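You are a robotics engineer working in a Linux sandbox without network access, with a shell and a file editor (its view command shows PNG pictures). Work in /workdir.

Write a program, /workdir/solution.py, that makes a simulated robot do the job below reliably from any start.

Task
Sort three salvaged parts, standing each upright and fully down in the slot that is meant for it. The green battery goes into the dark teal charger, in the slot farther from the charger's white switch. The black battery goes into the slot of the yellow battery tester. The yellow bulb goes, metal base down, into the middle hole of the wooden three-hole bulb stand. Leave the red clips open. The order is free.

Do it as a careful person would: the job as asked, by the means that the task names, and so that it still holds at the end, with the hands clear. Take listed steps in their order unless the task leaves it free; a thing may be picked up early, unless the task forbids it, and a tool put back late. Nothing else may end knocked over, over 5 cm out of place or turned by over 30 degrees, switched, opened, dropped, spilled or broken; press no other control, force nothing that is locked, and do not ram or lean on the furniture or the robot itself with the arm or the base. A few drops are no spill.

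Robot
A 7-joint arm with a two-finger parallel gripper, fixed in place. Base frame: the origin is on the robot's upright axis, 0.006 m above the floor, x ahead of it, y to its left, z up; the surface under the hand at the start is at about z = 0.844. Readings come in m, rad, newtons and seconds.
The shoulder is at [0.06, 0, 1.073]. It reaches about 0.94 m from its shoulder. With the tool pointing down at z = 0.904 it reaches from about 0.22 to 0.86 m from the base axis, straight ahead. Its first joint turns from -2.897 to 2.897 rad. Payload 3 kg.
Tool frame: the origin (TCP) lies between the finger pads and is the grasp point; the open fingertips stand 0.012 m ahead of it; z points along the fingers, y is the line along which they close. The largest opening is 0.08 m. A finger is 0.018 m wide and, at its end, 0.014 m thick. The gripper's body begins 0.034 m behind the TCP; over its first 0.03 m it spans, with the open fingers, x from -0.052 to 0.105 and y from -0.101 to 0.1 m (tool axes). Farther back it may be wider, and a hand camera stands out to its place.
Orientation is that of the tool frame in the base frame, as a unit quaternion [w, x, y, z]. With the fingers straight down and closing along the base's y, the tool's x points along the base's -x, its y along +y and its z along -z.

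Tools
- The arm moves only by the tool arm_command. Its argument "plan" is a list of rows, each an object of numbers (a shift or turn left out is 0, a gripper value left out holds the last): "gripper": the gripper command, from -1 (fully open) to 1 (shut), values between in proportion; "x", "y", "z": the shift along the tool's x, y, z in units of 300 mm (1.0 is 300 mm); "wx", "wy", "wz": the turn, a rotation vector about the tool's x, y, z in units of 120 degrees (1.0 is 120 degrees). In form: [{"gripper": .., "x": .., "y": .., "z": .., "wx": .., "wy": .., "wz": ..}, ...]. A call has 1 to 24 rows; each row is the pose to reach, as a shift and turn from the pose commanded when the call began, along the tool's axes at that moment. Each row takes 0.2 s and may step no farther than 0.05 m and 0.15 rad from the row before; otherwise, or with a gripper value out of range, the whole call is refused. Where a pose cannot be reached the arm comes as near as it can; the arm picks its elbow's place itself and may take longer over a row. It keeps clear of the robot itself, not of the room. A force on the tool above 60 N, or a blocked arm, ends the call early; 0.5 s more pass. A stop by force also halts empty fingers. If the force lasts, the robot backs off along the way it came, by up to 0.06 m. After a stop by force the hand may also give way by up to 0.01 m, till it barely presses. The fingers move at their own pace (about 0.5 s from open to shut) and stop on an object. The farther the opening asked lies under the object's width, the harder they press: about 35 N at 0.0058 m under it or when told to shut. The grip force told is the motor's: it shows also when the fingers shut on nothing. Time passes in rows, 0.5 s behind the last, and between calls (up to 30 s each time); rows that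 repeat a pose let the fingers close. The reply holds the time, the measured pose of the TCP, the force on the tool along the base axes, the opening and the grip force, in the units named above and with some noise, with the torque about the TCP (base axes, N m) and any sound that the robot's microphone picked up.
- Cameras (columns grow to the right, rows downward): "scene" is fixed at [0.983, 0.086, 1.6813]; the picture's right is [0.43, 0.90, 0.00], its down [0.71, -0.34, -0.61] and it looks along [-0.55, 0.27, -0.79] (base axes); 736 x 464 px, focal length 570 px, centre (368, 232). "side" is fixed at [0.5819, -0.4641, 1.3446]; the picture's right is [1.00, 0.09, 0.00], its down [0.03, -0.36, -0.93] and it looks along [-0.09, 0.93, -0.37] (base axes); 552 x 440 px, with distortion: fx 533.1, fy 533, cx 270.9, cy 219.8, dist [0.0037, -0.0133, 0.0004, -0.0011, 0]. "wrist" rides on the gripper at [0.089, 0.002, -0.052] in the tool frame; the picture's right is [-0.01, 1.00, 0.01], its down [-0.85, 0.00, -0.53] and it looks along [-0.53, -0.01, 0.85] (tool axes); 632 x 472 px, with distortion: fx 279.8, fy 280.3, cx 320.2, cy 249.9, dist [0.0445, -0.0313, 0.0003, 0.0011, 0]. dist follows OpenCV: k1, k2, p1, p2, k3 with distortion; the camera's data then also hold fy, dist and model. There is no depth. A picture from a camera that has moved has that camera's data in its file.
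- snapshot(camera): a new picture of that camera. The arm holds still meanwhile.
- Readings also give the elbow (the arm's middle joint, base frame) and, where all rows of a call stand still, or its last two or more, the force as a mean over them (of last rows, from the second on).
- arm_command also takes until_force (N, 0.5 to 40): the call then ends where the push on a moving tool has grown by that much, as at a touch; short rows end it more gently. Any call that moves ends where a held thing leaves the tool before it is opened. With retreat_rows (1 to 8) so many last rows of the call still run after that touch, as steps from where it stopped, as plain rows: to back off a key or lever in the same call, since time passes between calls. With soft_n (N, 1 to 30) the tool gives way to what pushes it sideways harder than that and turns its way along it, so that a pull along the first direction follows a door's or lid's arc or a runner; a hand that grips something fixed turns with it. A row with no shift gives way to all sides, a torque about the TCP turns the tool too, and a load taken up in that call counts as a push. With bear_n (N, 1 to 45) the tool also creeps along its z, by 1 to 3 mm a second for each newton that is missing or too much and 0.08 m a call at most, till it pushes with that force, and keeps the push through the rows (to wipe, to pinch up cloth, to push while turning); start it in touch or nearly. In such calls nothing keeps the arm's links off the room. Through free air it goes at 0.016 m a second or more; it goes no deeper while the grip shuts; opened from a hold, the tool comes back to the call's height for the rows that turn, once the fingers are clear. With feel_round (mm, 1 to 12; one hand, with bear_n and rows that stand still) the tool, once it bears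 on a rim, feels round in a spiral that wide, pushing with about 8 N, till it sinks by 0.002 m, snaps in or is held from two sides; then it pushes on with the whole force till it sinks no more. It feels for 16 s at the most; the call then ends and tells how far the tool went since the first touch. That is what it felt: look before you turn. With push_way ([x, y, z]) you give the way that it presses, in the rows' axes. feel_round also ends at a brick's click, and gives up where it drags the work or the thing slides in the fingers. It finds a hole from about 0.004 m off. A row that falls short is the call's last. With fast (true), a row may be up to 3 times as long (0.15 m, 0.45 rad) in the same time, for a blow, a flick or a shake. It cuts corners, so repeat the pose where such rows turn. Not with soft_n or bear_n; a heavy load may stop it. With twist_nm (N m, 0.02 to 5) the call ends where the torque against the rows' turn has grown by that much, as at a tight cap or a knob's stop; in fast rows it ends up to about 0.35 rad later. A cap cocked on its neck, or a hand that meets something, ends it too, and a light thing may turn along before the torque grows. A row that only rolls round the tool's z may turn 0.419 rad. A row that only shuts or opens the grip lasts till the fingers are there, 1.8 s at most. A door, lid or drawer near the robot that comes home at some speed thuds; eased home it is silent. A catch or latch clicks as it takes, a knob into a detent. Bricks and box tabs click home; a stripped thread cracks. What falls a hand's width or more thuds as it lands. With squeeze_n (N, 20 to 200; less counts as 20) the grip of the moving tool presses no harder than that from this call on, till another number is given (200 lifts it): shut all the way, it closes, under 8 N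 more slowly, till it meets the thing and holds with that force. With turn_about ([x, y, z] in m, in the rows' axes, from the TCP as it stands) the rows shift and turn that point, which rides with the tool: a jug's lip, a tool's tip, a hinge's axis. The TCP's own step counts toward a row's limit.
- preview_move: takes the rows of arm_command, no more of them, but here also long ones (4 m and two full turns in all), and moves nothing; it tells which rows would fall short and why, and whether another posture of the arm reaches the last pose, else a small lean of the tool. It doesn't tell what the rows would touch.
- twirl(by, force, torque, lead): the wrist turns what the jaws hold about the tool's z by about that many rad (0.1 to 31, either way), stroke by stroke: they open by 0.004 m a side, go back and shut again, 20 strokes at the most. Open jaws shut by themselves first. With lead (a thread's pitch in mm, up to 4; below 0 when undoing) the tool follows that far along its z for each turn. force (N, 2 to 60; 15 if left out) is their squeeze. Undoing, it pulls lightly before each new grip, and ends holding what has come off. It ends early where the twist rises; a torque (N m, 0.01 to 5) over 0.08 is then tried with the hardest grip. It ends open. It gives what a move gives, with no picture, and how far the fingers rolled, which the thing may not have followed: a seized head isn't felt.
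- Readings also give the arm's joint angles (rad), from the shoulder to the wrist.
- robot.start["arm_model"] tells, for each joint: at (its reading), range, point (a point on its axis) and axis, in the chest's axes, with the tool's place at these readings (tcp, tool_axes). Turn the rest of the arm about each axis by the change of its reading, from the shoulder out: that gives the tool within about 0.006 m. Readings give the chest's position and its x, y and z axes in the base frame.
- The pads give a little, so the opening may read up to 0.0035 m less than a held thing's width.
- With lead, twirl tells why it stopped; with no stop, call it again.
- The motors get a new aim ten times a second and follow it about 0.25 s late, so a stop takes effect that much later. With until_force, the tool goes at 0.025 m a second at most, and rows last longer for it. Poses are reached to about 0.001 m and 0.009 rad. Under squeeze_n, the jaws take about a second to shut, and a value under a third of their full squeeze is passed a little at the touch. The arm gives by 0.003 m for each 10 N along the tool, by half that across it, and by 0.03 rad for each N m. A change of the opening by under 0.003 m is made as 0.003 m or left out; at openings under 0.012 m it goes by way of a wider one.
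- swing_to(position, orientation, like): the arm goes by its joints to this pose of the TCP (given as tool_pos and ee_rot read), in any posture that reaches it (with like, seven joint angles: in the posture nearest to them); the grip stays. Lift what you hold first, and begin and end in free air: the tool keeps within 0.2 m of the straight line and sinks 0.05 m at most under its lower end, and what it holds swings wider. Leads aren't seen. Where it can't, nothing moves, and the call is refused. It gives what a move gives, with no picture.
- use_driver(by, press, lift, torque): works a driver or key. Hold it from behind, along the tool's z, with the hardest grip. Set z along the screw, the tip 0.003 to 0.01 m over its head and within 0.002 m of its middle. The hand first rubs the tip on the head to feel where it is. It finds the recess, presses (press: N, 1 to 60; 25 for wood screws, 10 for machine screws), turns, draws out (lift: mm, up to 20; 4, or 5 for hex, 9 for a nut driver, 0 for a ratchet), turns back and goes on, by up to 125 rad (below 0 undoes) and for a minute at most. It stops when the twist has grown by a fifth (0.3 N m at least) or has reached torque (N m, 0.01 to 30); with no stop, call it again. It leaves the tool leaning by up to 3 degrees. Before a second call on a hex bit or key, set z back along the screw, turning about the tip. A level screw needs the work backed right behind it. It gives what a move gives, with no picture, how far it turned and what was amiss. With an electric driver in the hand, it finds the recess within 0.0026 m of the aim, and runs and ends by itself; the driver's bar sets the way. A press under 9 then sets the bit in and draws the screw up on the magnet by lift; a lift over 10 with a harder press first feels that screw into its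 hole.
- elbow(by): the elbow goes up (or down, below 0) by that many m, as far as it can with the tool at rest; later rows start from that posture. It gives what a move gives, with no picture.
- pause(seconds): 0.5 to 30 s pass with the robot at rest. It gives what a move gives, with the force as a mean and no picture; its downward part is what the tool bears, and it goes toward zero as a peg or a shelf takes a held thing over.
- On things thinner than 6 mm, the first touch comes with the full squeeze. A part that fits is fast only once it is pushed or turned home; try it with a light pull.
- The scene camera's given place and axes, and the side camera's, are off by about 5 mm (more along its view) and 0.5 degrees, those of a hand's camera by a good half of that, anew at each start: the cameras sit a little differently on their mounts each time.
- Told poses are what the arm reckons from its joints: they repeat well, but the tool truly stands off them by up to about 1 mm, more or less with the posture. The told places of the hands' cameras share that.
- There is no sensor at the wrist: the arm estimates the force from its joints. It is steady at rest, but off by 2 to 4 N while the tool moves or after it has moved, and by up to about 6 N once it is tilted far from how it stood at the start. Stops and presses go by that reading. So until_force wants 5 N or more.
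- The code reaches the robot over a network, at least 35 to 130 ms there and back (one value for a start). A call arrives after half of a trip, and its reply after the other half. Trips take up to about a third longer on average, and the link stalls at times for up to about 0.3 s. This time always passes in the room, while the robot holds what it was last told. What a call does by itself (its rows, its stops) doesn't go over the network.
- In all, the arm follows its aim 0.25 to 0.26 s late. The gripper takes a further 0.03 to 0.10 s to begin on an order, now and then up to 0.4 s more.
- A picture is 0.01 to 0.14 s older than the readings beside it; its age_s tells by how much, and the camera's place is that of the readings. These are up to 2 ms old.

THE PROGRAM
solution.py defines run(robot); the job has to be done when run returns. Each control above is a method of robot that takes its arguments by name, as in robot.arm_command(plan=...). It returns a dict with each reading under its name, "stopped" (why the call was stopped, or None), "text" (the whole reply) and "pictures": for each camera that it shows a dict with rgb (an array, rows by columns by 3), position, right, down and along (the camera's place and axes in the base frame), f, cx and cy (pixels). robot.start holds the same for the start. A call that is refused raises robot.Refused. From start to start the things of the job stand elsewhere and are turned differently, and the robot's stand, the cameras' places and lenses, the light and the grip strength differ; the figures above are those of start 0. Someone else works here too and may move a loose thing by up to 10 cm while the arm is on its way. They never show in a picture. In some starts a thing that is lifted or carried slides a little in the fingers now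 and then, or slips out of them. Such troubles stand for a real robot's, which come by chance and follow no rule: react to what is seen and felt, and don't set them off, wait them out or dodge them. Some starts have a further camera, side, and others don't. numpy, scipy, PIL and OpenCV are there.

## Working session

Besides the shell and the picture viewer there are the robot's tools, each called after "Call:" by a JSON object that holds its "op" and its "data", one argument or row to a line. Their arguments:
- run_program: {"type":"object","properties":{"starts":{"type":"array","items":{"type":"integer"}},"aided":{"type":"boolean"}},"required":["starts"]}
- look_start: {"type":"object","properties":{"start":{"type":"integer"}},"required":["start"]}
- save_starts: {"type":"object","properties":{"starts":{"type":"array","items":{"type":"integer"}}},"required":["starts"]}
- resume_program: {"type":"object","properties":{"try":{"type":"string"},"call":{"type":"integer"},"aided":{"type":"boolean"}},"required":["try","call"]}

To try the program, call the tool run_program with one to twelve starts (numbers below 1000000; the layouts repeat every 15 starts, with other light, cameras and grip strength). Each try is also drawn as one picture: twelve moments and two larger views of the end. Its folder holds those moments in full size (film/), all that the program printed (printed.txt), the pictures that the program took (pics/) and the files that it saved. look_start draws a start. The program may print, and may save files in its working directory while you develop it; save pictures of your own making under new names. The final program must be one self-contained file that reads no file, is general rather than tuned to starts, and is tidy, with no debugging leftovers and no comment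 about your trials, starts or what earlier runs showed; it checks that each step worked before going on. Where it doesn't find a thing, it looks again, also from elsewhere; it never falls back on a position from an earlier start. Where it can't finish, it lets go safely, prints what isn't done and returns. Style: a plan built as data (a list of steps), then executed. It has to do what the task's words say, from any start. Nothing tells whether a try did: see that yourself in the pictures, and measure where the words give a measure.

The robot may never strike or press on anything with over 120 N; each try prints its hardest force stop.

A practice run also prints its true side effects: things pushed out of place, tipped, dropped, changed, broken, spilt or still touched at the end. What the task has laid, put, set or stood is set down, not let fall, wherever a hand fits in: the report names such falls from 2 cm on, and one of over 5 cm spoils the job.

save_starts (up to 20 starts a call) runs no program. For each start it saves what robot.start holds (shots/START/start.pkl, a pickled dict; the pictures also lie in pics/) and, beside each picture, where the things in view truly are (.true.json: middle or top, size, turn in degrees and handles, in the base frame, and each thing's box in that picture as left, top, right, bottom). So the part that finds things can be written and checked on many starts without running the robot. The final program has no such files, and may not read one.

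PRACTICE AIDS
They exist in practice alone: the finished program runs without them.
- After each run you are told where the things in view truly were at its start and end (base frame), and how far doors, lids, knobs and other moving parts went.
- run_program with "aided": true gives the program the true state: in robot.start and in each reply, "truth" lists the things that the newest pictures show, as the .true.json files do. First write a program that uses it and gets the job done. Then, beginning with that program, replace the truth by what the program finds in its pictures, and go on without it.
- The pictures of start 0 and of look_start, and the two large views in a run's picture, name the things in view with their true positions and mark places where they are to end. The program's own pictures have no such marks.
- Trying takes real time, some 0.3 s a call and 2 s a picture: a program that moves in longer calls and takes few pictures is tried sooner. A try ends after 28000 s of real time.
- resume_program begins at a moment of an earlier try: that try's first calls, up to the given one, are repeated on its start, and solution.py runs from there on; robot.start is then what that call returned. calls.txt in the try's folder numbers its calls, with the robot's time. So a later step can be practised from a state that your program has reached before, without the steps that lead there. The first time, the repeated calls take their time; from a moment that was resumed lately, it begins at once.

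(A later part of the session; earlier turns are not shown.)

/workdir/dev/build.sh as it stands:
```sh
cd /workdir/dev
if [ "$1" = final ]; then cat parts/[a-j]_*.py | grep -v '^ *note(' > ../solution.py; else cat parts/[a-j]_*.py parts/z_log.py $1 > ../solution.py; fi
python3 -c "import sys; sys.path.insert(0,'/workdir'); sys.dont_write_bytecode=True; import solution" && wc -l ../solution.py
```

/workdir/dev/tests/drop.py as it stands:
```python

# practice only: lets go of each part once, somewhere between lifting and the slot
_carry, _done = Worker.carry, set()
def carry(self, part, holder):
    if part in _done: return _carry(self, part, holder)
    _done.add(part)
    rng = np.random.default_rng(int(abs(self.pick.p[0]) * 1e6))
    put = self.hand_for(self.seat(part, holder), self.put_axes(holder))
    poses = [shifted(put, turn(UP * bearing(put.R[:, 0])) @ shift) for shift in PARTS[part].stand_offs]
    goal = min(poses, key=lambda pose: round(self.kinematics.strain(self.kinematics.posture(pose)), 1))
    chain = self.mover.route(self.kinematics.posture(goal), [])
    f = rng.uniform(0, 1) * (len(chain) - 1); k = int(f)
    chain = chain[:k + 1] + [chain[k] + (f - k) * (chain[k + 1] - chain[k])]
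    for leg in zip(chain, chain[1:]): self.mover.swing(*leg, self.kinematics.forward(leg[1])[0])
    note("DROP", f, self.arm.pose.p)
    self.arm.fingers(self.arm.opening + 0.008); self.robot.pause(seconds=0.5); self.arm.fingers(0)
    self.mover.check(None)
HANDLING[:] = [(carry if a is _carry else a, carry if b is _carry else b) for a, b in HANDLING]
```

Call:
{"op": "run_program", "data": {
  "starts": [107,108,109,110],
  "aided": true
}}

```text
start 107: the program ran to its end; ended at 116 s after 52 calls; force stops 0; side effects: none; picture: runs/021_start107/film.png
truly, at the start (base frame, m): rechargeable battery middle [0.299, 0.562, 0.883], turned -74.0 degrees; left charger slot top [0.432, 0.803, 0.888], turned -42.0 degrees; alkaline battery middle [0.359, 0.588, 0.883], turned -137.0 degrees; battery tester slot top [0.369, 0.321, 0.882], turned -31.0 degrees; light bulb middle [0.717, 0.544, 0.947], turned -42.0 degrees; middle bulb stand hole top [0.479, 0.433, 0.865], turned -48.0 degrees; battery tester clip middle [0.38, 0.34, 0.95], turned to 100.0 degrees (shut 0.0, open 100.0); light bulb middle [0.523, 0.384, 0.919], turned -48.0 degrees; battery tester button middle [0.33, 0.256, 0.885], slid to -0.0 (shut 0.0, open 0.003); battery tester middle [0.351, 0.29, 0.893], turned -31.0 degrees; game disc middle [0.616, 0.284, 0.876], turned -42.0 degrees; disc rest middle [0.616, 0.284, 0.865], turned -42.0 degrees; light bulb middle [0.434, 0.482, 0.919], turned -48.0 degrees; game disc middle [0.73, 0.18, 0.876], turned 8.0 degrees; bulb stand middle [0.479, 0.433, 0.871], turned -48.0 degrees; disc rest middle [0.73, 0.18, 0.865], turned -42.0 degrees
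truly, at the end (base frame, m): rechargeable battery middle [0.299, 0.562, 0.883], turned -74.0 degrees; left charger slot top [0.432, 0.803, 0.888], turned -42.0 degrees; alkaline battery middle [0.359, 0.588, 0.883], turned -137.0 degrees; battery tester slot top [0.369, 0.321, 0.882], turned -31.0 degrees; light bulb middle [0.639, 0.459, 0.878], turned -137.0 degrees; middle bulb stand hole top [0.479, 0.433, 0.865], turned -48.0 degrees; light bulb middle [0.523, 0.384, 0.919], turned -48.0 degrees; bulb tester middle [0.732, 0.516, 0.887], turned -42.0 degrees; bulb tester switch middle [0.775, 0.496, 0.9], turned to -12.0 degrees (shut -12.0, open 12.0); light bulb middle [0.434, 0.482, 0.919], turned -48.0 degrees; bulb stand middle [0.479, 0.433, 0.871], turned -48.0 degrees; game disc middle [0.616, 0.284, 0.876], turned -42.0 degrees; disc rest middle [0.616, 0.284, 0.865], turned -42.0 degrees; blue cabinet drawer in the fifth row and fourth co middle [0.742, 0.66, 1.186], slid to 0.0 (shut 0.0, open 0.095); bulb tester plug middle [0.794, 0.702, 1.014], turned -42.0 degrees; blue cabinet drawer in the fifth row and fifth col middle [0.802, 0.605, 1.186], slid to 0.0 (shut 0.0, open 0.095)
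truly, parts that move: battery tester clip turns from 0 (shut) to 100 (open) degrees: 100 at the start, 100 to 100 on the way, 100 at the end; battery tester button slides from 0 (shut) to 3 (open) mm: -0 at the start, -0 to -0 on the way, -0 at the end; top left bench drawer slides from 0 (shut) to 560 (open) mm: 0 at the start, 0 to 0 on the way, 0 at the end; battery charger switch turns from -12 (shut) to 12 (open) degrees: -12 at the start, -12 to -12 on the way, -12 at the end; right charger clip turns from 0 (shut) to 100 (open) degrees: 100 at the start, 100 to 100 on the way, 100 at the end; left charger clip turns from 0 (shut) to 100 (open) degrees: 100 at the start, 100 to 100 on the way, 100 at the end; blue cabinet drawer in the fifth row and first col slides from 0 (shut) to 95 (open) mm: 0 at the start, 0 to 0 on the way, 0 at the end; bulb tester switch turns from -12 (shut) to 12 (open) degrees: -12 at the start, -12 to -12 on the way, -12 at the end
CRASH AttributeError("'Worker' object has no attribute 'robot'")

start 108: the program ran to its end; ended at 118 s after 56 calls; force stops 0; side effects: none; picture: runs/021_start108/film.png
truly, at the start (base frame, m): rechargeable battery middle [0.601, 0.135, 0.877], turned -48.0 degrees; left charger slot top [0.832, 0.108, 0.882], turned -90.0 degrees; alkaline battery middle [0.601, -0.005, 0.877], turned 86.0 degrees; battery tester slot top [0.437, -0.167, 0.876], turned -77.0 degrees; light bulb middle [0.831, -0.278, 0.941], turned -90.0 degrees; middle bulb stand hole top [0.599, -0.167, 0.859], turned -106.0 degrees; battery tester clip middle [0.458, -0.163, 0.944], turned to 100.0 degrees (shut 0.0, open 100.0); battery tester button middle [0.363, -0.184, 0.879], slid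 to -0.0 (shut 0.0, open 0.003); light bulb middle [0.581, -0.231, 0.913], turned -106.0 degrees; battery tester middle [0.402, -0.175, 0.887], turned -77.0 degrees; game disc middle [0.571, -0.377, 0.87], turned -90.0 degrees; disc rest middle [0.571, -0.377, 0.858], turned -90.0 degrees; light bulb middle [0.617, -0.103, 0.913], turned -106.0 degrees; bulb stand middle [0.599, -0.167, 0.865], turned -106.0 degrees; game disc middle [0.571, -0.532, 0.87], turned -40.0 degrees; disc rest middle [0.571, -0.532, 0.858], turned -90.0 degrees
truly, at the end (base frame, m): rechargeable battery middle [0.601, 0.135, 0.877], turned -48.0 degrees; left charger slot top [0.832, 0.108, 0.882], turned -90.0 degrees; alkaline battery middle [0.601, -0.005, 0.877], turned 86.0 degrees; battery tester slot top [0.435, -0.167, 0.876], turned -77.0 degrees; light bulb middle [0.517, -0.083, 0.872], turned -133.0 degrees; middle bulb stand hole top [0.599, -0.167, 0.859], turned -106.0 degrees; light bulb middle [0.581, -0.231, 0.913], turned -106.0 degrees; light bulb middle [0.617, -0.103, 0.913], turned -106.0 degrees; battery tester clip middle [0.456, -0.163, 0.944], turned to 100.0 degrees (shut 0.0, open 100.0); bulb stand middle [0.599, -0.167, 0.865], turned -106.0 degrees; battery tester middle [0.4, -0.176, 0.887], turned -77.0 degrees; game disc middle [0.571, -0.377, 0.87], turned -90.0 degrees; disc rest middle [0.571, -0.377, 0.858], turned -90.0 degrees; battery tester button middle [0.361, -0.184, 0.879], slid to -0.0 (shut 0.0, open 0.003); battery tray middle [0.571, 0.077, 0.858], turned -92.0 degrees; bulb tester middle [0.821, -0.307, 0.881], turned -90.0 degrees
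truly, parts that move: battery tester clip turns from 0 (shut) to 100 (open) degrees: 100 at the start, 100 to 100 on the way, 100 at the end; battery tester button slides from 0 (shut) to 3 (open) mm: -0 at the start, -0 to -0 on the way, -0 at the end; right charger clip turns from 0 (shut) to 100 (open) degrees: 100 at the start, 100 to 100 on the way, 100 at the end; top left bench drawer slides from 0 (shut) to 560 (open) mm: 0 at the start, 0 to 0 on the way, 0 at the end; battery charger switch turns from -12 (shut) to 12 (open) degrees: -12 at the start, -12 to -12 on the way, -12 at the end; left charger clip turns from 0 (shut) to 100 (open) degrees: 100 at the start, 100 to 100 on the way, 100 at the end; blue cabinet drawer in the fifth row and first col slides from 0 (shut) to 95 (open) mm: 0 at the start, 0 to 0 on the way, 0 at the end; bulb tester switch turns from -12 (shut) to 12 (open) degrees: -12 at the start, -12 to -12 on the way, -12 at the end
CRASH AttributeError("'Worker' object has no attribute 'robot'")

start 109: the program ran to its end; ended at 115 s after 51 calls; force stops 0; side effects: none; picture: runs/021_start109/film.png
truly, at the start (base frame, m): rechargeable battery middle [0.57, 0.282, 0.879], turned 52.0 degrees; left charger slot top [0.85, 0.259, 0.884], turned -87.0 degrees; alkaline battery middle [0.548, 0.162, 0.879], turned 83.0 degrees; battery tester slot top [0.454, -0.044, 0.878], turned -86.0 degrees; light bulb middle [0.867, -0.126, 0.943], turned -87.0 degrees; middle bulb stand hole top [0.628, -0.018, 0.861], turned -95.0 degrees; battery tester clip middle [0.476, -0.043, 0.946], turned to 100.0 degrees (shut 0.0, open 100.0); light bulb middle [0.622, -0.084, 0.915], turned -95.0 degrees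; battery tester button middle [0.378, -0.05, 0.881], slid to -0.0 (shut 0.0, open 0.003); battery tester middle [0.418, -0.047, 0.889], turned -86.0 degrees; game disc middle [0.612, -0.237, 0.872], turned -87.0 degrees; disc rest middle [0.612, -0.237, 0.861], turned -87.0 degrees; light bulb middle [0.634, 0.047, 0.915], turned -95.0 degrees; bulb stand middle [0.628, -0.018, 0.867], turned -95.0 degrees; game disc middle [0.618, -0.392, 0.872], turned -37.0 degrees; disc rest middle [0.618, -0.392, 0.861], turned -87.0 degrees
truly, at the end (base frame, m): rechargeable battery middle [0.57, 0.282, 0.879], turned 52.0 degrees; left charger slot top [0.85, 0.259, 0.884], turned -87.0 degrees; alkaline battery middle [0.548, 0.162, 0.879], turned 83.0 degrees; battery tester slot top [0.454, -0.044, 0.878], turned -86.0 degrees; light bulb middle [0.787, 0.08, 0.874], turned -10.0 degrees; middle bulb stand hole top [0.628, -0.018, 0.861], turned -95.0 degrees; light bulb middle [0.622, -0.084, 0.915], turned -95.0 degrees; light bulb middle [0.634, 0.047, 0.915], turned -95.0 degrees; bulb tester middle [0.858, -0.156, 0.883], turned -87.0 degrees; bulb tester switch middle [0.875, -0.201, 0.896], turned to -12.0 degrees (shut -12.0, open 12.0); bulb stand middle [0.628, -0.018, 0.867], turned -95.0 degrees; blue cabinet drawer in the fifth row and fourth co middle [0.967, -0.062, 1.182], slid to 0.0 (shut 0.0, open 0.095); bulb tester plug middle [1.034, -0.068, 1.01], turned -87.0 degrees; blue cabinet drawer in the fifth row and third col middle [0.963, 0.019, 1.182], slid to 0.0 (shut 0.0, open 0.095); game disc middle [0.612, -0.237, 0.872], turned -87.0 degrees; bulb tester cord middle [0.995, -0.1, 0.885]
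truly, parts that move: battery tester clip turns from 0 (shut) to 100 (open) degrees: 100 at the start, 100 to 100 on the way, 100 at the end; battery tester button slides from 0 (shut) to 3 (open) mm: -0 at the start, -0 to -0 on the way, -0 at the end; top left bench drawer slides from 0 (shut) to 560 (open) mm: 0 at the start, 0 to 0 on the way, 0 at the end; battery charger switch turns from -12 (shut) to 12 (open) degrees: -12 at the start, -12 to -12 on the way, -12 at the end; right charger clip turns from 0 (shut) to 100 (open) degrees: 100 at the start, 100 to 100 on the way, 100 at the end; left charger clip turns from 0 (shut) to 100 (open) degrees: 100 at the start, 100 to 100 on the way, 100 at the end; blue cabinet drawer in the fifth row and first col slides from 0 (shut) to 95 (open) mm: 0 at the start, 0 to 0 on the way, 0 at the end; bulb tester switch turns from -12 (shut) to 12 (open) degrees: -12 at the start, -12 to -12 on the way, -12 at the end
CRASH AttributeError("'Worker' object has no attribute 'robot'")

start 110: the program ran to its end; ended at 115 s after 54 calls; force stops 0; side effects: none; picture: runs/021_start110/film.png
truly, at the start (base frame, m): rechargeable battery middle [0.489, -0.308, 0.886], turned -58.0 degrees; left charger slot top [0.689, -0.529, 0.89], turned -137.0 degrees; alkaline battery middle [0.524, -0.252, 0.886], turned -169.0 degrees; battery tester slot top [0.226, -0.413, 0.884], turned -124.0 degrees; light bulb middle [0.406, -0.79, 0.949], turned -137.0 degrees; middle bulb stand hole top [0.337, -0.539, 0.868], turned -140.0 degrees; battery tester clip middle [0.243, -0.425, 0.953], turned to 100.0 degrees (shut 0.0, open 100.0); light bulb middle [0.286, -0.581, 0.921], turned -140.0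 degrees; game disc middle [0.156, -0.666, 0.878], turned -137.0 degrees; battery tester button middle [0.163, -0.37, 0.887], slid to -0.0 (shut 0.0, open 0.003); disc rest middle [0.156, -0.666, 0.867], turned -137.0 degrees; battery tester middle [0.196, -0.393, 0.895], turned -124.0 degrees; game disc middle [0.042, -0.77, 0.878], turned -87.0 degrees; disc rest middle [0.042, -0.77, 0.867], turned -137.0 degrees; light bulb middle [0.388, -0.496, 0.921], turned -140.0 degrees; bulb stand middle [0.337, -0.539, 0.873], turned -140.0 degrees
truly, at the end (base frame, m): rechargeable battery middle [0.489, -0.308, 0.886], turned -58.0 degrees; left charger slot top [0.689, -0.529, 0.89], turned -137.0 degrees; alkaline battery middle [0.524, -0.252, 0.886], turned -169.0 degrees; battery tester slot top [0.226, -0.413, 0.884], turned -124.0 degrees; light bulb middle [0.573, -0.656, 0.882], turned 72.0 degrees; middle bulb stand hole top [0.337, -0.539, 0.868], turned -140.0 degrees; light bulb middle [0.286, -0.581, 0.921], turned -140.0 degrees; light bulb middle [0.389, -0.482, 0.92], turned -140.0 degrees; bulb stand middle [0.337, -0.539, 0.873], turned -140.0 degrees; battery tester clip middle [0.243, -0.425, 0.953], turned to 100.0 degrees (shut 0.0, open 100.0); bulb tester middle [0.377, -0.803, 0.889], turned -137.0 degrees; game disc middle [0.156, -0.666, 0.878], turned -137.0 degrees; disc rest middle [0.156, -0.666, 0.867], turned -137.0 degrees; battery charger switch middle [0.614, -0.587, 0.897], turned to -12.0 degrees (shut -12.0, open 12.0); bulb tester switch middle [0.353, -0.844, 0.903], turned to -12.0 degrees (shut -12.0, open 12.0); spare drawer knob middle [0.626, -0.682, 1.187], turned -72.0 degrees
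truly, parts that move: battery tester clip turns from 0 (shut) to 100 (open) degrees: 100 at the start, 100 to 100 on the way, 100 at the end; battery tester button slides from 0 (shut) to 3 (open) mm: -0 at the start, -0 to -0 on the way, -0 at the end; top left bench drawer slides from 0 (shut) to 560 (open) mm: 0 at the start, 0 to 0 on the way, 0 at the end; battery charger switch turns from -12 (shut) to 12 (open) degrees: -12 at the start, -12 to -12 on the way, -12 at the end; right charger clip turns from 0 (shut) to 100 (open) degrees: 100 at the start, 100 to 100 on the way, 100 at the end; left charger clip turns from 0 (shut) to 100 (open) degrees: 100 at the start, 100 to 100 on the way, 100 at the end; blue cabinet drawer in the fifth row and first col slides from 0 (shut) to 95 (open) mm: 0 at the start, 0 to 0 on the way, 0 at the end; bulb tester switch turns from -12 (shut) to 12 (open) degrees: -12 at the start, -12 to -12 on the way, -12 at the end
CRASH AttributeError("'Worker' object has no attribute 'robot'")
```

```bash
cd /workdir/dev; sed -i 's/self.robot.pause/self.mover.robot.pause/' tests/drop.py; sh build.sh tests/drop.py
```

```text
1702 ../solution.py
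```

Call:
{"op": "run_program", "data": {
  "starts": [107,108,109],
  "aided": true
}}

```text
start 107: the program ran to its end; ended at 2140 s after 1162 calls; force stops 0; side effects: none; picture: runs/022_start107/film.png
truly, at the start (base frame, m): rechargeable battery middle [0.299, 0.562, 0.883], turned -74.0 degrees; left charger slot top [0.432, 0.803, 0.888], turned -42.0 degrees; alkaline battery middle [0.359, 0.588, 0.883], turned -137.0 degrees; battery tester slot top [0.369, 0.321, 0.882], turned -31.0 degrees; light bulb middle [0.717, 0.544, 0.947], turned -42.0 degrees; middle bulb stand hole top [0.479, 0.433, 0.865], turned -48.0 degrees; battery tester clip middle [0.38, 0.34, 0.95], turned to 100.0 degrees (shut 0.0, open 100.0); light bulb middle [0.523, 0.384, 0.919], turned -48.0 degrees; battery tester button middle [0.33, 0.256, 0.885], slid to -0.0 (shut 0.0, open 0.003); battery tester middle [0.351, 0.29, 0.893], turned -31.0 degrees; game disc middle [0.616, 0.284, 0.876], turned -42.0 degrees; disc rest middle [0.616, 0.284, 0.865], turned -42.0 degrees; light bulb middle [0.434, 0.482, 0.919], turned -48.0 degrees; game disc middle [0.73, 0.18, 0.876], turned 8.0 degrees; bulb stand middle [0.479, 0.433, 0.871], turned -48.0 degrees; disc rest middle [0.73, 0.18, 0.865], turned -42.0 degrees
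truly, at the end (base frame, m): rechargeable battery middle [0.432, 0.803, 0.913], turned -38.0 degrees; left charger slot top [0.432, 0.803, 0.888], turned -42.0 degrees; alkaline battery middle [0.13, 0.466, 0.879], turned 126.0 degrees; battery tester slot top [0.369, 0.321, 0.882], turned -31.0 degrees; light bulb middle [0.479, 0.431, 0.919], turned 122.0 degrees; middle bulb stand hole top [0.479, 0.433, 0.865], turned -48.0 degrees; battery tester clip middle [0.38, 0.34, 0.95], turned to 100.0 degrees (shut 0.0, open 100.0); battery tester button middle [0.33, 0.256, 0.885], slid to -0.0 (shut 0.0, open 0.003); light bulb middle [0.434, 0.481, 0.919], turned -48.0 degrees; battery tester middle [0.351, 0.29, 0.893], turned -31.0 degrees; light bulb middle [0.523, 0.384, 0.919], turned -48.0 degrees; bulb stand middle [0.479, 0.433, 0.871], turned -48.0 degrees; battery tray middle [0.269, 0.596, 0.864], turned -36.0 degrees
truly, parts that move: battery tester clip turns from 0 (shut) to 100 (open) degrees: 100 at the start, 100 to 100 on the way, 100 at the end; battery tester button slides from 0 (shut) to 3 (open) mm: -0 at the start, -0 to -0 on the way, -0 at the end; top left bench drawer slides from 0 (shut) to 560 (open) mm: 0 at the start, 0 to 0 on the way, 0 at the end; battery charger switch turns from -12 (shut) to 12 (open) degrees: -12 at the start, -12 to -12 on the way, -12 at the end; right charger clip turns from 0 (shut) to 100 (open) degrees: 100 at the start, 100 to 100 on the way, 100 at the end; left charger clip turns from 0 (shut) to 100 (open) degrees: 100 at the start, 100 to 100 on the way, 100 at the end; blue cabinet drawer in the fifth row and first col slides from 0 (shut) to 95 (open) mm: 0 at the start, 0 to 0 on the way, 0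 at the end; bulb tester switch turns from -12 (shut) to 12 (open) degrees: -12 at the start, -12 to -12 on the way, -12 at the end
Trying again: standing the yellow bulb in the bulb stand, as it slipped out of the fingers.
Trying again: standing the yellow bulb in the bulb stand, as it met the rim of the slot.
Trying again: standing the black battery in the tester, as it slipped out of the fingers.
Trying again: standing the black battery in the tester, as the black battery was not found.
Trying again: standing the black battery in the tester, as the black battery was not found.
Trying again: standing the black battery in the tester, as the black battery was not found.
Trying again: standing the black battery in the tester, as the black battery was not found.
Trying again: standing the black battery in the tester, as the black battery was not found.
Trying again: standing the black battery in the tester, as the black battery was not found.
Trying again: standing the black battery in the tester, as the black battery was not found.
Trying again: standing the black battery in the tester, as the black battery was not found.
Not done: standing the black battery in the tester, as the black battery was not found.
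Trying again: standing the green battery in the charger, as it slipped out of the fingers.

start 108: the program ran to its end; ended at 595 s after 377 calls; force stops 0; side effects: cell black was dropped, not set down; cell green was dropped, not set down; picture: runs/022_start108/film.png
truly, at the start (base frame, m): rechargeable battery middle [0.601, 0.135, 0.877], turned -48.0 degrees; left charger slot top [0.832, 0.108, 0.882], turned -90.0 degrees; alkaline battery middle [0.601, -0.005, 0.877], turned 86.0 degrees; battery tester slot top [0.437, -0.167, 0.876], turned -77.0 degrees; light bulb middle [0.831, -0.278, 0.941], turned -90.0 degrees; middle bulb stand hole top [0.599, -0.167, 0.859], turned -106.0 degrees; battery tester clip middle [0.458, -0.163, 0.944], turned to 100.0 degrees (shut 0.0, open 100.0); battery tester button middle [0.363, -0.184, 0.879], slid to -0.0 (shut 0.0, open 0.003); light bulb middle [0.581, -0.231, 0.913], turned -106.0 degrees; battery tester middle [0.402, -0.175, 0.887], turned -77.0 degrees; game disc middle [0.571, -0.377, 0.87], turned -90.0 degrees; disc rest middle [0.571, -0.377, 0.858], turned -90.0 degrees; light bulb middle [0.617, -0.103, 0.913], turned -106.0 degrees; bulb stand middle [0.599, -0.167, 0.865], turned -106.0 degrees; game disc middle [0.571, -0.532, 0.87], turned -40.0 degrees; disc rest middle [0.571, -0.532, 0.858], turned -90.0 degrees
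truly, at the end (base frame, m): rechargeable battery middle [0.832, 0.107, 0.907], turned -44.0 degrees; left charger slot top [0.832, 0.108, 0.882], turned -90.0 degrees; alkaline battery middle [0.437, -0.167, 0.901], turned -168.0 degrees; battery tester slot top [0.437, -0.167, 0.876], turned -77.0 degrees; light bulb middle [0.599, -0.168, 0.913], turned -5.0 degrees; middle bulb stand hole top [0.599, -0.167, 0.859], turned -106.0 degrees; battery tester clip middle [0.458, -0.163, 0.944], turned to 100.0 degrees (shut 0.0, open 100.0); light bulb middle [0.617, -0.103, 0.913], turned -106.0 degrees; battery tray middle [0.571, 0.077, 0.858], turned -92.0 degrees; light bulb middle [0.581, -0.231, 0.913], turned -106.0 degrees; battery tester middle [0.402, -0.175, 0.887], turned -77.0 degrees; battery tester button middle [0.363, -0.184, 0.879], slid to -0.0 (shut 0.0, open 0.003); bulb stand middle [0.599, -0.167, 0.865], turned -106.0 degrees; used battery box middle [0.697, 0.163, 0.885], turned -90.0 degrees; cabinet foot middle [0.902, 0.039, 1.173], turned -42.0 degrees; right charger clip middle [0.853, 0.068, 0.95], turned to 100.0 degrees (shut 0.0, open 100.0)
truly, parts that move: battery tester clip turns from 0 (shut) to 100 (open) degrees: 100 at the start, 100 to 100 on the way, 100 at the end; battery tester button slides from 0 (shut) to 3 (open) mm: -0 at the start, -0 to -0 on the way, -0 at the end; right charger clip turns from 0 (shut) to 100 (open) degrees: 100 at the start, 100 to 100 on the way, 100 at the end; top left bench drawer slides from 0 (shut) to 560 (open) mm: 0 at the start, 0 to 0 on the way, 0 at the end; battery charger switch turns from -12 (shut) to 12 (open) degrees: -12 at the start, -12 to -12 on the way, -12 at the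 end; left charger clip turns from 0 (shut) to 100 (open) degrees: 100 at the start, 100 to 100 on the way, 100 at the end; blue cabinet drawer in the fifth row and first col slides from 0 (shut) to 95 (open) mm: 0 at the start, 0 to 0 on the way, 0 at the end; bulb tester switch turns from -12 (shut) to 12 (open) degrees: -12 at the start, -12 to -12 on the way, -12 at the end
Trying again: standing the yellow bulb in the bulb stand, as it slipped out of the fingers.
Trying again: standing the black battery in the tester, as it slipped out of the fingers.
Trying again: standing the green battery in the charger, as it slipped out of the fingers.

start 109: the program ran to its end; ended at 1959 s after 1315 calls; force stops 0; side effects: cell green on the floor; cell black on the floor; cell rack was pushed out of place; chem box was pushed out of place; cell rack was dropped, not set down; cell black was dropped, not set down; picture: runs/022_start109/film.png
truly, at the start (base frame, m): rechargeable battery middle [0.57, 0.282, 0.879], turned 52.0 degrees; left charger slot top [0.85, 0.259, 0.884], turned -87.0 degrees; alkaline battery middle [0.548, 0.162, 0.879], turned 83.0 degrees; battery tester slot top [0.454, -0.044, 0.878], turned -86.0 degrees; light bulb middle [0.867, -0.126, 0.943], turned -87.0 degrees; middle bulb stand hole top [0.628, -0.018, 0.861], turned -95.0 degrees; battery tester clip middle [0.476, -0.043, 0.946], turned to 100.0 degrees (shut 0.0, open 100.0); light bulb middle [0.622, -0.084, 0.915], turned -95.0 degrees; battery tester button middle [0.378, -0.05, 0.881], slid to -0.0 (shut 0.0, open 0.003); battery tester middle [0.418, -0.047, 0.889], turned -86.0 degrees; game disc middle [0.612, -0.237, 0.872], turned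 -87.0 degrees; disc rest middle [0.612, -0.237, 0.861], turned -87.0 degrees; light bulb middle [0.634, 0.047, 0.915], turned -95.0 degrees; bulb stand middle [0.628, -0.018, 0.867], turned -95.0 degrees; game disc middle [0.618, -0.392, 0.872], turned -37.0 degrees; disc rest middle [0.618, -0.392, 0.861], turned -87.0 degrees
truly, at the end (base frame, m): rechargeable battery middle [0.437, 0.861, 0.007], turned 17.0 degrees; left charger slot top [0.885, 0.252, 0.884], turned -97.0 degrees; alkaline battery middle [0.356, 1.174, 0.007], turned -180.0 degrees; battery tester slot top [0.454, -0.044, 0.878], turned -86.0 degrees; light bulb middle [0.624, -0.026, 0.915], turned -103.0 degrees; middle bulb stand hole top [0.626, -0.026, 0.861], turned -95.0 degrees; battery tester clip middle [0.476, -0.043, 0.946], turned to 100.0 degrees (shut 0.0, open 100.0); light bulb middle [0.631, 0.04, 0.915], turned -95.0 degrees; battery tester button middle [0.378, -0.05, 0.881], slid to -0.0 (shut 0.0, open 0.003); battery tester middle [0.418, -0.047, 0.889], turned -86.0 degrees; light bulb middle [0.62, -0.092, 0.915], turned -95.0 degrees; bulb stand middle [0.626, -0.026, 0.867], turned -95.0 degrees
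truly, parts that move: battery tester clip turns from 0 (shut) to 100 (open) degrees: 100 at the start, 100 to 100 on the way, 100 at the end; battery tester button slides from 0 (shut) to 3 (open) mm: -0 at the start, -0 to -0 on the way, -0 at the end; top left bench drawer slides from 0 (shut) to 560 (open) mm: 0 at the start, 0 to 0 on the way, 0 at the end; battery charger switch turns from -12 (shut) to 12 (open) degrees: -12 at the start, -12 to -12 on the way, -12 at the end; right charger clip turns from 0 (shut) to 100 (open) degrees: 100 at the start, 100 to 100 on the way, 100 at the end; left charger clip turns from 0 (shut) to 100 (open) degrees: 100 at the start, 100 to 100 on the way, 100 at the end; blue cabinet drawer in the fifth row and first col slides from 0 (shut) to 95 (open) mm: 0 at the start, 0 to 0 on the way, 0 at the end; bulb tester switch turns from -12 (shut) to 12 (open) degrees: -12 at the start, -12 to -12 on the way, -12 at the end
Trying again: standing the yellow bulb in the bulb stand, as it slipped out of the fingers.
Trying again: standing the yellow bulb in the bulb stand, as it slipped out of the fingers.
Trying again: standing the yellow bulb in the bulb stand, as it could not be set down.
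Trying again: standing the yellow bulb in the bulb stand, as it could not be set down.
Trying again: standing the yellow bulb in the bulb stand, as it slipped out of the fingers.
Trying again: standing the yellow bulb in the bulb stand, as it slipped out of the fingers.
Trying again: standing the black battery in the tester, as it slipped out of the fingers.
Trying again: standing the black battery in the tester, as it slipped out of the fingers.
Trying again: standing the black battery in the tester, as the fingers did not close on it.
Trying again: standing the black battery in the tester, as the tray was not found.
Trying again: standing the black battery in the tester, as the black battery was not found.
Trying again: standing the black battery in the tester, as there is no free way for the arm.
Trying again: standing the black battery in the tester, as there is no free way for the arm.
Trying again: standing the black battery in the tester, as there is no free way for the arm.
Trying again: standing the black battery in the tester, as there is no free way for the arm.
Not done: standing the black battery in the tester, as there is no free way for the arm.
Trying again: standing the green battery in the charger, as the green battery was not found.
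Trying again: standing the green battery in the charger, as the green battery was not found.
Trying again: standing the green battery in the charger, as the green battery was not found.
Trying again: standing the green battery in the charger, as the green battery was not found.
Trying again: standing the green battery in the charger, as the green battery was not found.
Trying again: standing the green battery in the charger, as the green battery was not found.
Trying again: standing the green battery in the charger, as the green battery was not found.
Trying again: standing the green battery in the charger, as the green battery was not found.
Trying again: standing the green battery in the charger, as the green battery was not found.
Not done: standing the green battery in the charger, as the green battery was not found.
```

```bash
cd /workdir; grep -n "DROP\|TROUBLE\|turn up\|lay open\|HEARD" runs/022_start107/notes.txt | cut -c1-220 | head -14; awk '/DROP/{n++} n==2' runs/022_start107/notes.txt | grep -v "travel\|look " | cut -c1-200 | sed -n 1,75p
```

```text
71:[51] DROP 0.6092718157505227 [0.578 0.478 1.023]
72:[55] TROUBLE it slipped out of the fingers
102:[89] turn up [0.716 0.543 0.969] [0.92] [0.361 0.888 0.447 1.307 0.781 0.365 1.723]
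133:[143] TROUBLE it met the rim of the slot
187:[186] DROP 0.9282335961109506 [0.324 0.376 0.982]
188:[190] TROUBLE it slipped out of the fingers
221:[216] turn up [0.13  0.466 0.896] [0.3, 0.3, 0.3, 0.3, 0.3, 0.3, 0.3, 0.3] [ 1.844  0.504 -0.016  2.094 -0.996  1.608 -0.468]
305:[321] TROUBLE the black battery was not found
395:[408] TROUBLE the black battery was not found
491:[505] TROUBLE the black battery was not found
569:[584] TROUBLE the black battery was not found
660:[674] TROUBLE the black battery was not found
746:[768] TROUBLE the black battery was not found
829:[859] TROUBLE the black battery was not found
[186] DROP 0.9282335961109506 [0.324 0.376 0.982]
[190] TROUBLE it slipped out of the fingers
[190] STEP clear_hand ('black battery', 'tester')
[192] STEP find_holder ('black battery', 'tester')
[197] candidates tester 2 [(0.97, array([0.363, 0.324, 0.882]))]
[197] measure tester 2 [0.369 0.321 0.882] moved [0.  0.1 0.1] support 0.89  ERR [-0.4  0.1 -0. ]
[197] measure tester 2 [0.369 0.321 0.882] moved [ 5.4 -3.3  0.2] support 0.89  ERR [-0.4  0.1 -0. ]
[197] STEP find_part ('black battery', 'tester')
[202] candidates black battery 2 [(1.19, array([0.285, 0.385, 0.862])), (0.12, array([0.32 , 0.369, 0.864])), (0.11, array([0.408, 0.283, 0.866]))]
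[202] measure black battery 2 [0.33  0.378 0.905] moved [5.6 2.7 6.2] support 0.39  ERR [28.8 -3.8 27.6]
[202] measure black battery 2 [0.283 0.385 0.86 ] moved [-1.5  0.  -1.7] support 0.88 [-0.987  0.159 -0.015] ERR [-1.  -0.1 -0.7]
[202] measure black battery 2 [0.327 0.37  0.863] moved [ 6.9  0.9 -1. ] support 0.34 [ 0.887 -0.46   0.047] ERR [11.1 -3.9  1.1]
[202] measure black battery 2 [0.413 0.286 0.864] moved [ 5.7  3.3 -1.8] support 0.27 [0.87  0.493 0.005] ERR [  97.6 -103.8    2.8]
[202] colour black battery [3.844 0.03  0.102] 1.2 -0.05
[202] STEP stand_up ('black battery', 'tester')
[206] candidates tray 2 [(1.13, array([0.271, 0.593, 0.874]))]
[206] measure tray 2 [0.269 0.595 0.873] moved [-0.  -0.   0.1] support 0.95  ERR [-0.4 -1.   9.2]
[206] measure tray 2 [0.269 0.595 0.873] moved [-2.7  2.1 -0.6] support 0.95  ERR [-0.4 -1.   9.2]
[216] turn up [0.13  0.466 0.896] [0.3, 0.3, 0.3, 0.3, 0.3, 0.3, 0.3, 0.3] [ 1.844  0.504 -0.016  2.094 -0.996  1.608 -0.468]
[220] measure black battery 1 [0.285 0.385 0.859] moved [ 1.4  0.5 -0.7] support 0.84 [-0.986  0.168 -0.002] ERR [ 0.4  0.2 -1.7]
[226] in hand [-2.4 -0.2  7.6] [-0.  -0.7] support 0.77 ERR [ 2.1 -0.4 -0.7]
[226] in hand [-2.2 -0.2  7.4] [-0.  -0.3] support 0.80 ERR [ 1.8 -0.3 -0.8]
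[231] in hand [-1.7  0.1  7.6] [ 0. -1.] support 0.66 ERR [ 0.5 -0.5 -1.3]
[231] in hand [-2.4 -0.1  7.7] [ 0.  -1.2] support 0.75 ERR [ 0.5 -0.2 -1.9]
[245] candidates black battery 2 []
[245] measure black battery 2 [0.13  0.465 0.908] moved [-0.  -0.4 -3.5] support 0.41  ERR [-0.4 -0.5 12.3]
[245] candidates black battery 1 []
[255] candidates black battery 5 [(0.91, array([0.161, 0.604, 0.868])), (0.56, array([0.361, 0.754, 0.898])), (0.23, array([0.712, 0.185, 0.861]))]
[262] candidates black battery 2 [(0.24, array([0.161, 0.618, 0.864])), (0.2, array([0.168, 0.58 , 0.867])), (0.18, array([0.16 , 0.606, 0.872]))]
[262] measure black battery 2 [0.164 0.603 0.873] moved [ 3.2 -0.9  4.9] support 0.42 [-0.574 -0.819 -0.016] ERR [ 43.5 150.9  -5.3]
[262] measure black battery 2 [0.159 0.616 0.865] moved [-1.5 -2.2  0.9] support 0.33 [-0.307  0.949  0.075] ERR [ 34.3 134.3 -15.4]
[262] measure black battery 2 [0.17  0.584 0.867] moved [2.1 4.4 0.1] support 0.28 [ 0.282 -0.959  0.036] ERR [ 35.5 134.4 -12.8]
[262] measure black battery 2 [0.161 0.603 0.871] moved [ 0.9 -2.6 -1.2] support 0.34 [-0.83   0.542 -0.13 ] ERR [ 45.1 128.2  -5.9]
[262] candidates black battery 1 []
[269] candidates black battery 2 [(0.11, array([0.327, 0.627, 0.865]))]
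[269] measure black battery 2 [0.364 0.748 0.906] moved [ 2.8 -5.9  8.3] support 0.39  ERR [234.1 281.7  10.4]
[269] measure black battery 2 [0.323 0.635 0.863] moved [-4.2  8.4 -1.8] support 0.36 [ 0.497 -0.868 -0.019] ERR [184.9 184.  -15.6]
[269] candidates black battery 1 []
[279] candidates black battery 2 []
[279] measure black battery 2 [0.713 0.191 0.86 ] moved [ 0.7  6.6 -0.6] support 0.33 [-0.172 -0.985 -0.029] ERR [ 585.7 -258.2  -18.5]
[279] candidates black battery 1 []
[291] candidates black battery 5 [(0.6, array([0.16 , 0.603, 0.868])), (0.31, array([0.363, 0.756, 0.901])), (0.24, array([0.777, 0.359, 0.894]))]
[298] candidates black battery 2 [(0.21, array([0.163, 0.619, 0.863])), (0.21, array([0.159, 0.607, 0.859])), (0.19, array([0.172, 0.589, 0.866]))]
[298] measure black battery 2 [0.157 0.606 0.862] moved [-3.1  2.9 -6.1] support 0.40 [-0.561 -0.828  0.011] ERR [ 36.4 154.2 -17. ]
[298] measure black battery 2 [0.161 0.622 0.863] moved [-2.3  3.2  0.1] support 0.30 [-0.325  0.943  0.067] ERR [ 36.5 140.6 -16.9]
[298] measure black battery 2 [0.158 0.608 0.86 ] moved [-0.3  0.5  0.9] support 0.39 [-0.681  0.716 -0.154] ERR [ 39.8 129.5 -16.5]
[298] measure black battery 2 [0.176 0.581 0.861] moved [ 4.1 -8.5 -5.2] support 0.32 [ 0.309 -0.951 -0.012] ERR [ 40.5 130.7 -18. ]
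[298] candidates black battery 1 []
[305] candidates black battery 2 []
[305] measure black battery 2 [0.373 0.753 0.896] moved [10.5 -2.9 -5.1] support 0.19  ERR [243.5 286.7  -0.1]
[305] candidates black battery 1 []
[313] candidates black battery 2 [(0.16, array([0.707, 0.229, 0.863])), (0.12, array([0.74 , 0.222, 0.872])), (0.11, array([0.71 , 0.218, 0.869]))]
[313] measure black battery 2 [0.784 0.351 0.897] moved [ 7.1 -8.3  3.4] support 0.27  ERR [ 654.1 -115.5    1.5]
[313] measure black battery 2 [0.701 0.221 0.859] moved [-5.7 -7.6 -4.4] support 0.46 [-0.852 -0.521  0.046] ERR [ 585.4 -235.9  -20.8]
[313] measure black battery 2 [0.732 0.217 0.879] moved [-7.9 -4.8  6.8] support 0.36 [ 0.912 -0.396 -0.106] ERR [ 586.7 -242.1    1.5]
[313] measure black battery 2 [0.703 0.213 0.869] moved [-6.5 -4.7 -0.6] support 0.42 [-0.921 -0.388 -0.041] ERR [ 588.9 -246.3   -9.7]
[313] candidates black battery 1 [(0.16, array([0.707, 0.229, 0.863])), (0.12, array([0.74 , 0.222, 0.872])), (0.11, array([0.71 , 0.218, 0.869]))]
[320] candidates black battery 2 []
[320] measure black battery 2 [0.709 0.227 0.859] moved [ 2.  -2.5 -4.9] support 0.33 [-0.888 -0.455  0.071] ERR [ 593.7 -231.8  -21.7]
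[320] candidates black battery 1 []
[321] TROUBLE the black battery was not found
[321] STEP clear_hand ('black battery', 'tester')
[321] STEP find_holder ('black battery', 'tester')
[327] candidates tester 2 [(0.98, array([0.363, 0.325, 0.882]))]
[327] measure tester 2 [0.369 0.321 0.882] moved [ 0.  -0.1 -0. ] support 0.90  ERR [-0.4  0.1 -0. ]
[327] measure tester 2 [0.369 0.321 0.882] moved [ 5.4 -3.5  0.2] support 0.90  ERR [-0.4  0.1 -0. ]
[327] STEP find_part ('black battery', 'tester')
[337] candidates black battery 2 []
[337] measure black battery 2 [0.129 0.465 0.908] moved [-0.3 -0.6 -3.2] support 0.46  ERR [-0.6 -0.7 12.6]
[337] candidates black battery 1 []
[347] candidates black battery 5 [(0.8, array([0.156, 0.593, 0.866])), (0.74, array([0.362, 0.758, 0.896])), (0.24, array([0.219, 0.952, 0.866]))]
[354] candidates black battery 2 [(0.21, array([0.173, 0.589, 0.866])), (0.21, array([0.155, 0.604, 0.862])), (0.19, array([0.162, 0.621, 0.864]))]
[354] measure black battery 2 [0.152 0.595 0.863] moved [-3.8  1.8 -2.5] support 0.39 [-0.483 -0.874  0.04 ] ERR [ 30.  144.  -16.5]
[354] measure black battery 2 [0.175 0.585 0.865] moved [ 2.1 -3.6 -0.6] support 0.39 [ 0.327 -0.939  0.106] ERR [ 39.9 135.  -15.8]
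[354] measure black battery 2 [0.155 0.606 0.865] moved [0.1 2.  2.7] support 0.40 [-0.821  0.538 -0.193] ERR [ 39.  130.7 -10.8]
```

```bash
cd /workdir; grep "DROP\|TROUBLE\|turn up\|lay open\|HEARD" runs/022_start109/notes.txt | cut -c1-260 | head -40
```

```text
[52] DROP 0.8197111546988132 [ 0.674 -0.032  1.038]
[56] TROUBLE it slipped out of the fingers
[87] lay open LowGrip(along=0, aside=0, yaw=2.5, skew=0, pitch=0, opening=0.076) 0.92 [0.388 0.216 0.879]
[130] turn up [ 0.866 -0.126  0.965] [0.95] [-0.342  0.994  0.022  0.964  0.974  1.226  1.338]
[142] TROUBLE it slipped out of the fingers
[169] turn up [ 0.866 -0.126  0.965] [0.97] [-0.349  1.037  0.022  0.89   0.966  1.286  1.334]
[215] TROUBLE it could not be set down
[253] turn up [ 0.866 -0.126  0.965] [0.96] [-0.348  1.037  0.022  0.889  0.962  1.285  1.336]
[299] TROUBLE it could not be set down
[338] turn up [ 0.866 -0.126  0.965] [0.97] [-0.332  0.935  0.023  1.072  1.013  1.133  1.337]
[349] TROUBLE it slipped out of the fingers
[378] lay open LowGrip(along=0, aside=0, yaw=-0.6, skew=0, pitch=0.6, opening=0.076) 0.76 [0.408 0.236 0.879]
[415] turn up [ 0.866 -0.126  0.965] [0.95] [-0.344  1.012  0.022  0.931  0.964  1.252  1.339]
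[426] TROUBLE it slipped out of the fingers
[455] turn up [ 0.866 -0.126  0.965] [0.86] [-0.347  0.973  0.024  1.019  1.05   1.2    1.3  ]
[538] TROUBLE it slipped out of the fingers
[561] DROP 0.078247123224645 [0.529 0.151 0.971]
[565] TROUBLE it slipped out of the fingers
[591] lay open LowGrip(along=-0.033, aside=0, yaw=3.141592653589793, skew=-0.6, pitch=0, opening=0.038599999999999995) 0.82 [0.388 0.216 0.856]
[599] TROUBLE the fingers did not close on it
[636] lay open LowGrip(along=-0.033, aside=0, yaw=3.141592653589793, skew=-0.3, pitch=0.25, opening=0.0308) 0.78 [0.401 0.212 0.856]
[729] lay open LowGrip(along=-0.033, aside=0, yaw=3.141592653589793, skew=-0.3, pitch=0.25, opening=0.0308) 0.72 [0.291 0.284 0.856]
[801] TROUBLE the tray was not found
[893] TROUBLE the black battery was not found
[935] TROUBLE there is no free way for the arm
[936] TROUBLE there is no free way for the arm
[937] TROUBLE there is no free way for the arm
[938] TROUBLE there is no free way for the arm
[939] TROUBLE there is no free way for the arm
[973] TROUBLE the green battery was not found
[1008] TROUBLE the green battery was not found
[1043] TROUBLE the green battery was not found
[1078] TROUBLE the green battery was not found
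[1113] TROUBLE the green battery was not found
[1148] TROUBLE the green battery was not found
[1183] TROUBLE the green battery was not found
[1218] TROUBLE the green battery was not found
[1253] TROUBLE the green battery was not found
[1288] TROUBLE the green battery was not found
```

```bash
cd /workdir/dev; cat rd.py; cat pv.py; cat tc.py; python3 rd.py 022_start107 228-246; python3 pv.py 632 2 022_start107:241,245
```

```text
import pickle,sys,numpy as np
run=sys.argv[1]; L=pickle.load(open(f'/workdir/runs/{run}/log.pkl','rb'))
for rng in sys.argv[2:]:
    a,b=map(int,rng.split('-'))
    for i in range(a,min(b+1,len(L))):
        n,kw,r=L[i]
        if 'tool_pos' in r:
            t=[(x['name'][:5],np.round((np.array(x['centre'])-r['tool_pos'])*1e3,1).tolist()) for x in r.get('truth',[]) if x['name'] in('rechargeable battery','alkaline battery','light bulb') and np.linalg.norm(np.array(x['centre'])-r['tool_pos'])<.12]
            print(i,n[:5],r['time_s'],r['tool_pos'],r['gripper_width'],r['gripper_force'],r['wrist_force'],r['stopped'] or '',r.get('sound',''),t)
        else: print(i,n)
"""pv.py width cols run:call,call : whole pictures"""
from data import *
w,cols=int(sys.argv[1]),int(sys.argv[2]); ims=[]
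for a in sys.argv[3:]:
    run,calls=a.split(':'); L=pickle.load(open(f'/workdir/runs/{run}/log.pkl','rb'))
    for k in map(int,calls.split(',')):
        while not L[k][2].get('pictures'): k-=1
        p=list(L[k][2]['pictures'].values())[0]
        im=cv2.resize(cv2.imdecode(p['rgb'],1)[...,::-1],(w,w*3//4),interpolation=cv2.INTER_AREA).copy()
        cv2.putText(im,f'{run[4:]} {k}',(2,14),0,.5,(255,255,0),1); ims.append(im)
mont(ims,cols,'m1.png')
"""tc.py name runs... : replays the candidate searches of logged runs"""
import sys,glob,pickle,re,cv2,numpy as np,time
G={'note':lambda *a,**k:None}
exec(''.join(open(f).read() for f in sorted(glob.glob('parts/[a-j]_*.py'))),G); globals().update(G)
NAMES={"charger": "left charger slot", "tester": "battery tester slot", "bulb stand": "middle bulb stand hole","green battery": "rechargeable battery", "black battery": "alkaline battery", "yellow bulb": "light bulb"}
def views_of(L,k,n,mount=None):
    out=[]
    while len(out)<n:
        if L[k][0]=='snapshot':
            cam,p=list(L[k][2]['pictures'].items())[0]; p=dict(p,rgb=cv2.imdecode(p['rgb'],1))
            r=next(L[j][2] for j in range(k,-1,-1) if 'tool_pos' in L[j][2]); w,x,y,z=r['ee_rot']
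            v=View(p,Pose(np.array(r['tool_pos']),Rotation.from_quat([x,y,z,w]).as_matrix()),r['gripper_width']) if cam=='wrist' else View(p)
            if cam=='wrist' and mount is not None: v.correct(mount)
            out.insert(0,v)
        k-=1
    return out
def cases(name,runs):
    for run in runs:
        L=pickle.load(open(run+'/log.pkl','rb')); T=L[0][2].get('truth')
        if not T: continue
        t=next(x for x in T if x['name']==NAMES[name]); t=np.array(t.get('centre') or t['top'])
        table=next(x for x in T if x['name']==NAMES['tester'])['top'][2]-.028; mount=None; nm=0
        for line in open(run+'/notes.txt'):
            m=re.match(r'\[(\d+)\] mount \[(.*?)\]',line)
            if m: mount=np.array(m[2].split(),float)/1e3; nm+=1
            m=re.match(r'\[(\d+)\] candidates '+name+r' (\d)',line)
            if m and int(m[2])>1: yield run,int(m[1]),views_of(L,int(m[1]),int(m[2]),mount),t,(table if nm>1 else .85)
if __name__=='__main__':
  name=sys.argv[1]
  for run,k,views,t,table in cases(name,sys.argv[2:]):
    b=Bench(); b.table=table; out=[]; G['note']=lambda *a,**kw:out.append(a[-1]); t0=time.time()
    b.candidates(name,views,t if len(views)<4 else .6*unit(t*[1,1,0]),.13 if len(views)<4 else .55)
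    print(run[-7:],k,len(views),' '.join('%.2f(%d)'%(s,apart(p[:2],t[:2])*1e3) for s,p in out[0]),'%.1fs'%(time.time()-t0))
228 swing 390.8 [0.2693, 0.3863, 1.0739] 0.0125 45.1 [-1.5, -0.8, -1.4]   [('alkal', [18.7, -3.3, -6.9])]
229 swing 393.1 [0.1802, 0.4343, 0.9923] 0.0125 44.8 [-1.4, -2.2, -1.1]   [('alkal', [10.8, 10.7, -12.3])]
230 swing 395.2 [0.0761, 0.4804, 0.945] 0.0122 44.9 [-2.1, -2.3, -1.5]   [('alkal', [6.9, -1.4, -19.0])]
231 snapshot
232 arm_c 397.8 [0.1226, 0.4674, 0.9324] 0.0122 44.9 [-2.2, -2.3, -2.3]   [('alkal', [7.4, -1.4, -18.4])]
233 arm_c 399.7 [0.1229, 0.4676, 0.9156] 0.0 34.6 [-3.2, -4.0, 0.8] stopped in row 6: the held thing left the tool; the commanded pose is now the measured one  [('alkal', [7.1, -1.6, -36.6])]
234 arm_c 400.9 [0.1229, 0.4675, 0.9155] 0.0139 0.0 [-3.2, -4.0, -0.4]   [('alkal', [7.1, -1.5, -36.5])]
235 arm_c 402.6 [0.0571, 0.4851, 0.9304] 0.0139 0.0 [-1.5, -3.6, -2.3]   [('alkal', [72.9, -19.1, -51.4])]
236 swing 404.7 [0.0947, 0.4296, 0.9543] 0.0139 0.0 [-1.9, -2.0, -2.0]   [('alkal', [35.3, 36.4, -75.3])]
237 swing 406.6 [0.1086, 0.411, 1.001] 0.0139 0.1 [0.0, 0.7, -0.4]   []
238 swing 408.5 [0.1533, 0.4079, 1.0733] 0.0139 0.1 [-1.0, 1.3, 0.6]   []
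239 swing 409.6 [0.1532, 0.4082, 0.9969] 0.0139 0.0 [-0.7, -0.2, 1.5]   []
240 snapshot
241 swing 411.1 [0.153, 0.4071, 1.0735] 0.0139 0.0 [-0.7, 0.2, 0.0]   []
242 swing 412.9 [0.1103, 0.3908, 1.0102] 0.0139 0.0 [-0.6, -0.1, -1.0]   []
243 swing 414.7 [0.0759, 0.3848, 0.9691] 0.0139 0.1 [-1.0, -1.6, 0.2]   []
244 swing 416.5 [0.0296, 0.3943, 0.9437] 0.0139 0.1 [-2.3, -0.8, -0.1]   []
245 snapshot
246 swing 419.3 [0.0968, 0.4119, 1.0387] 0.0139 0.2 [-0.3, -1.6, -0.6]   []
```

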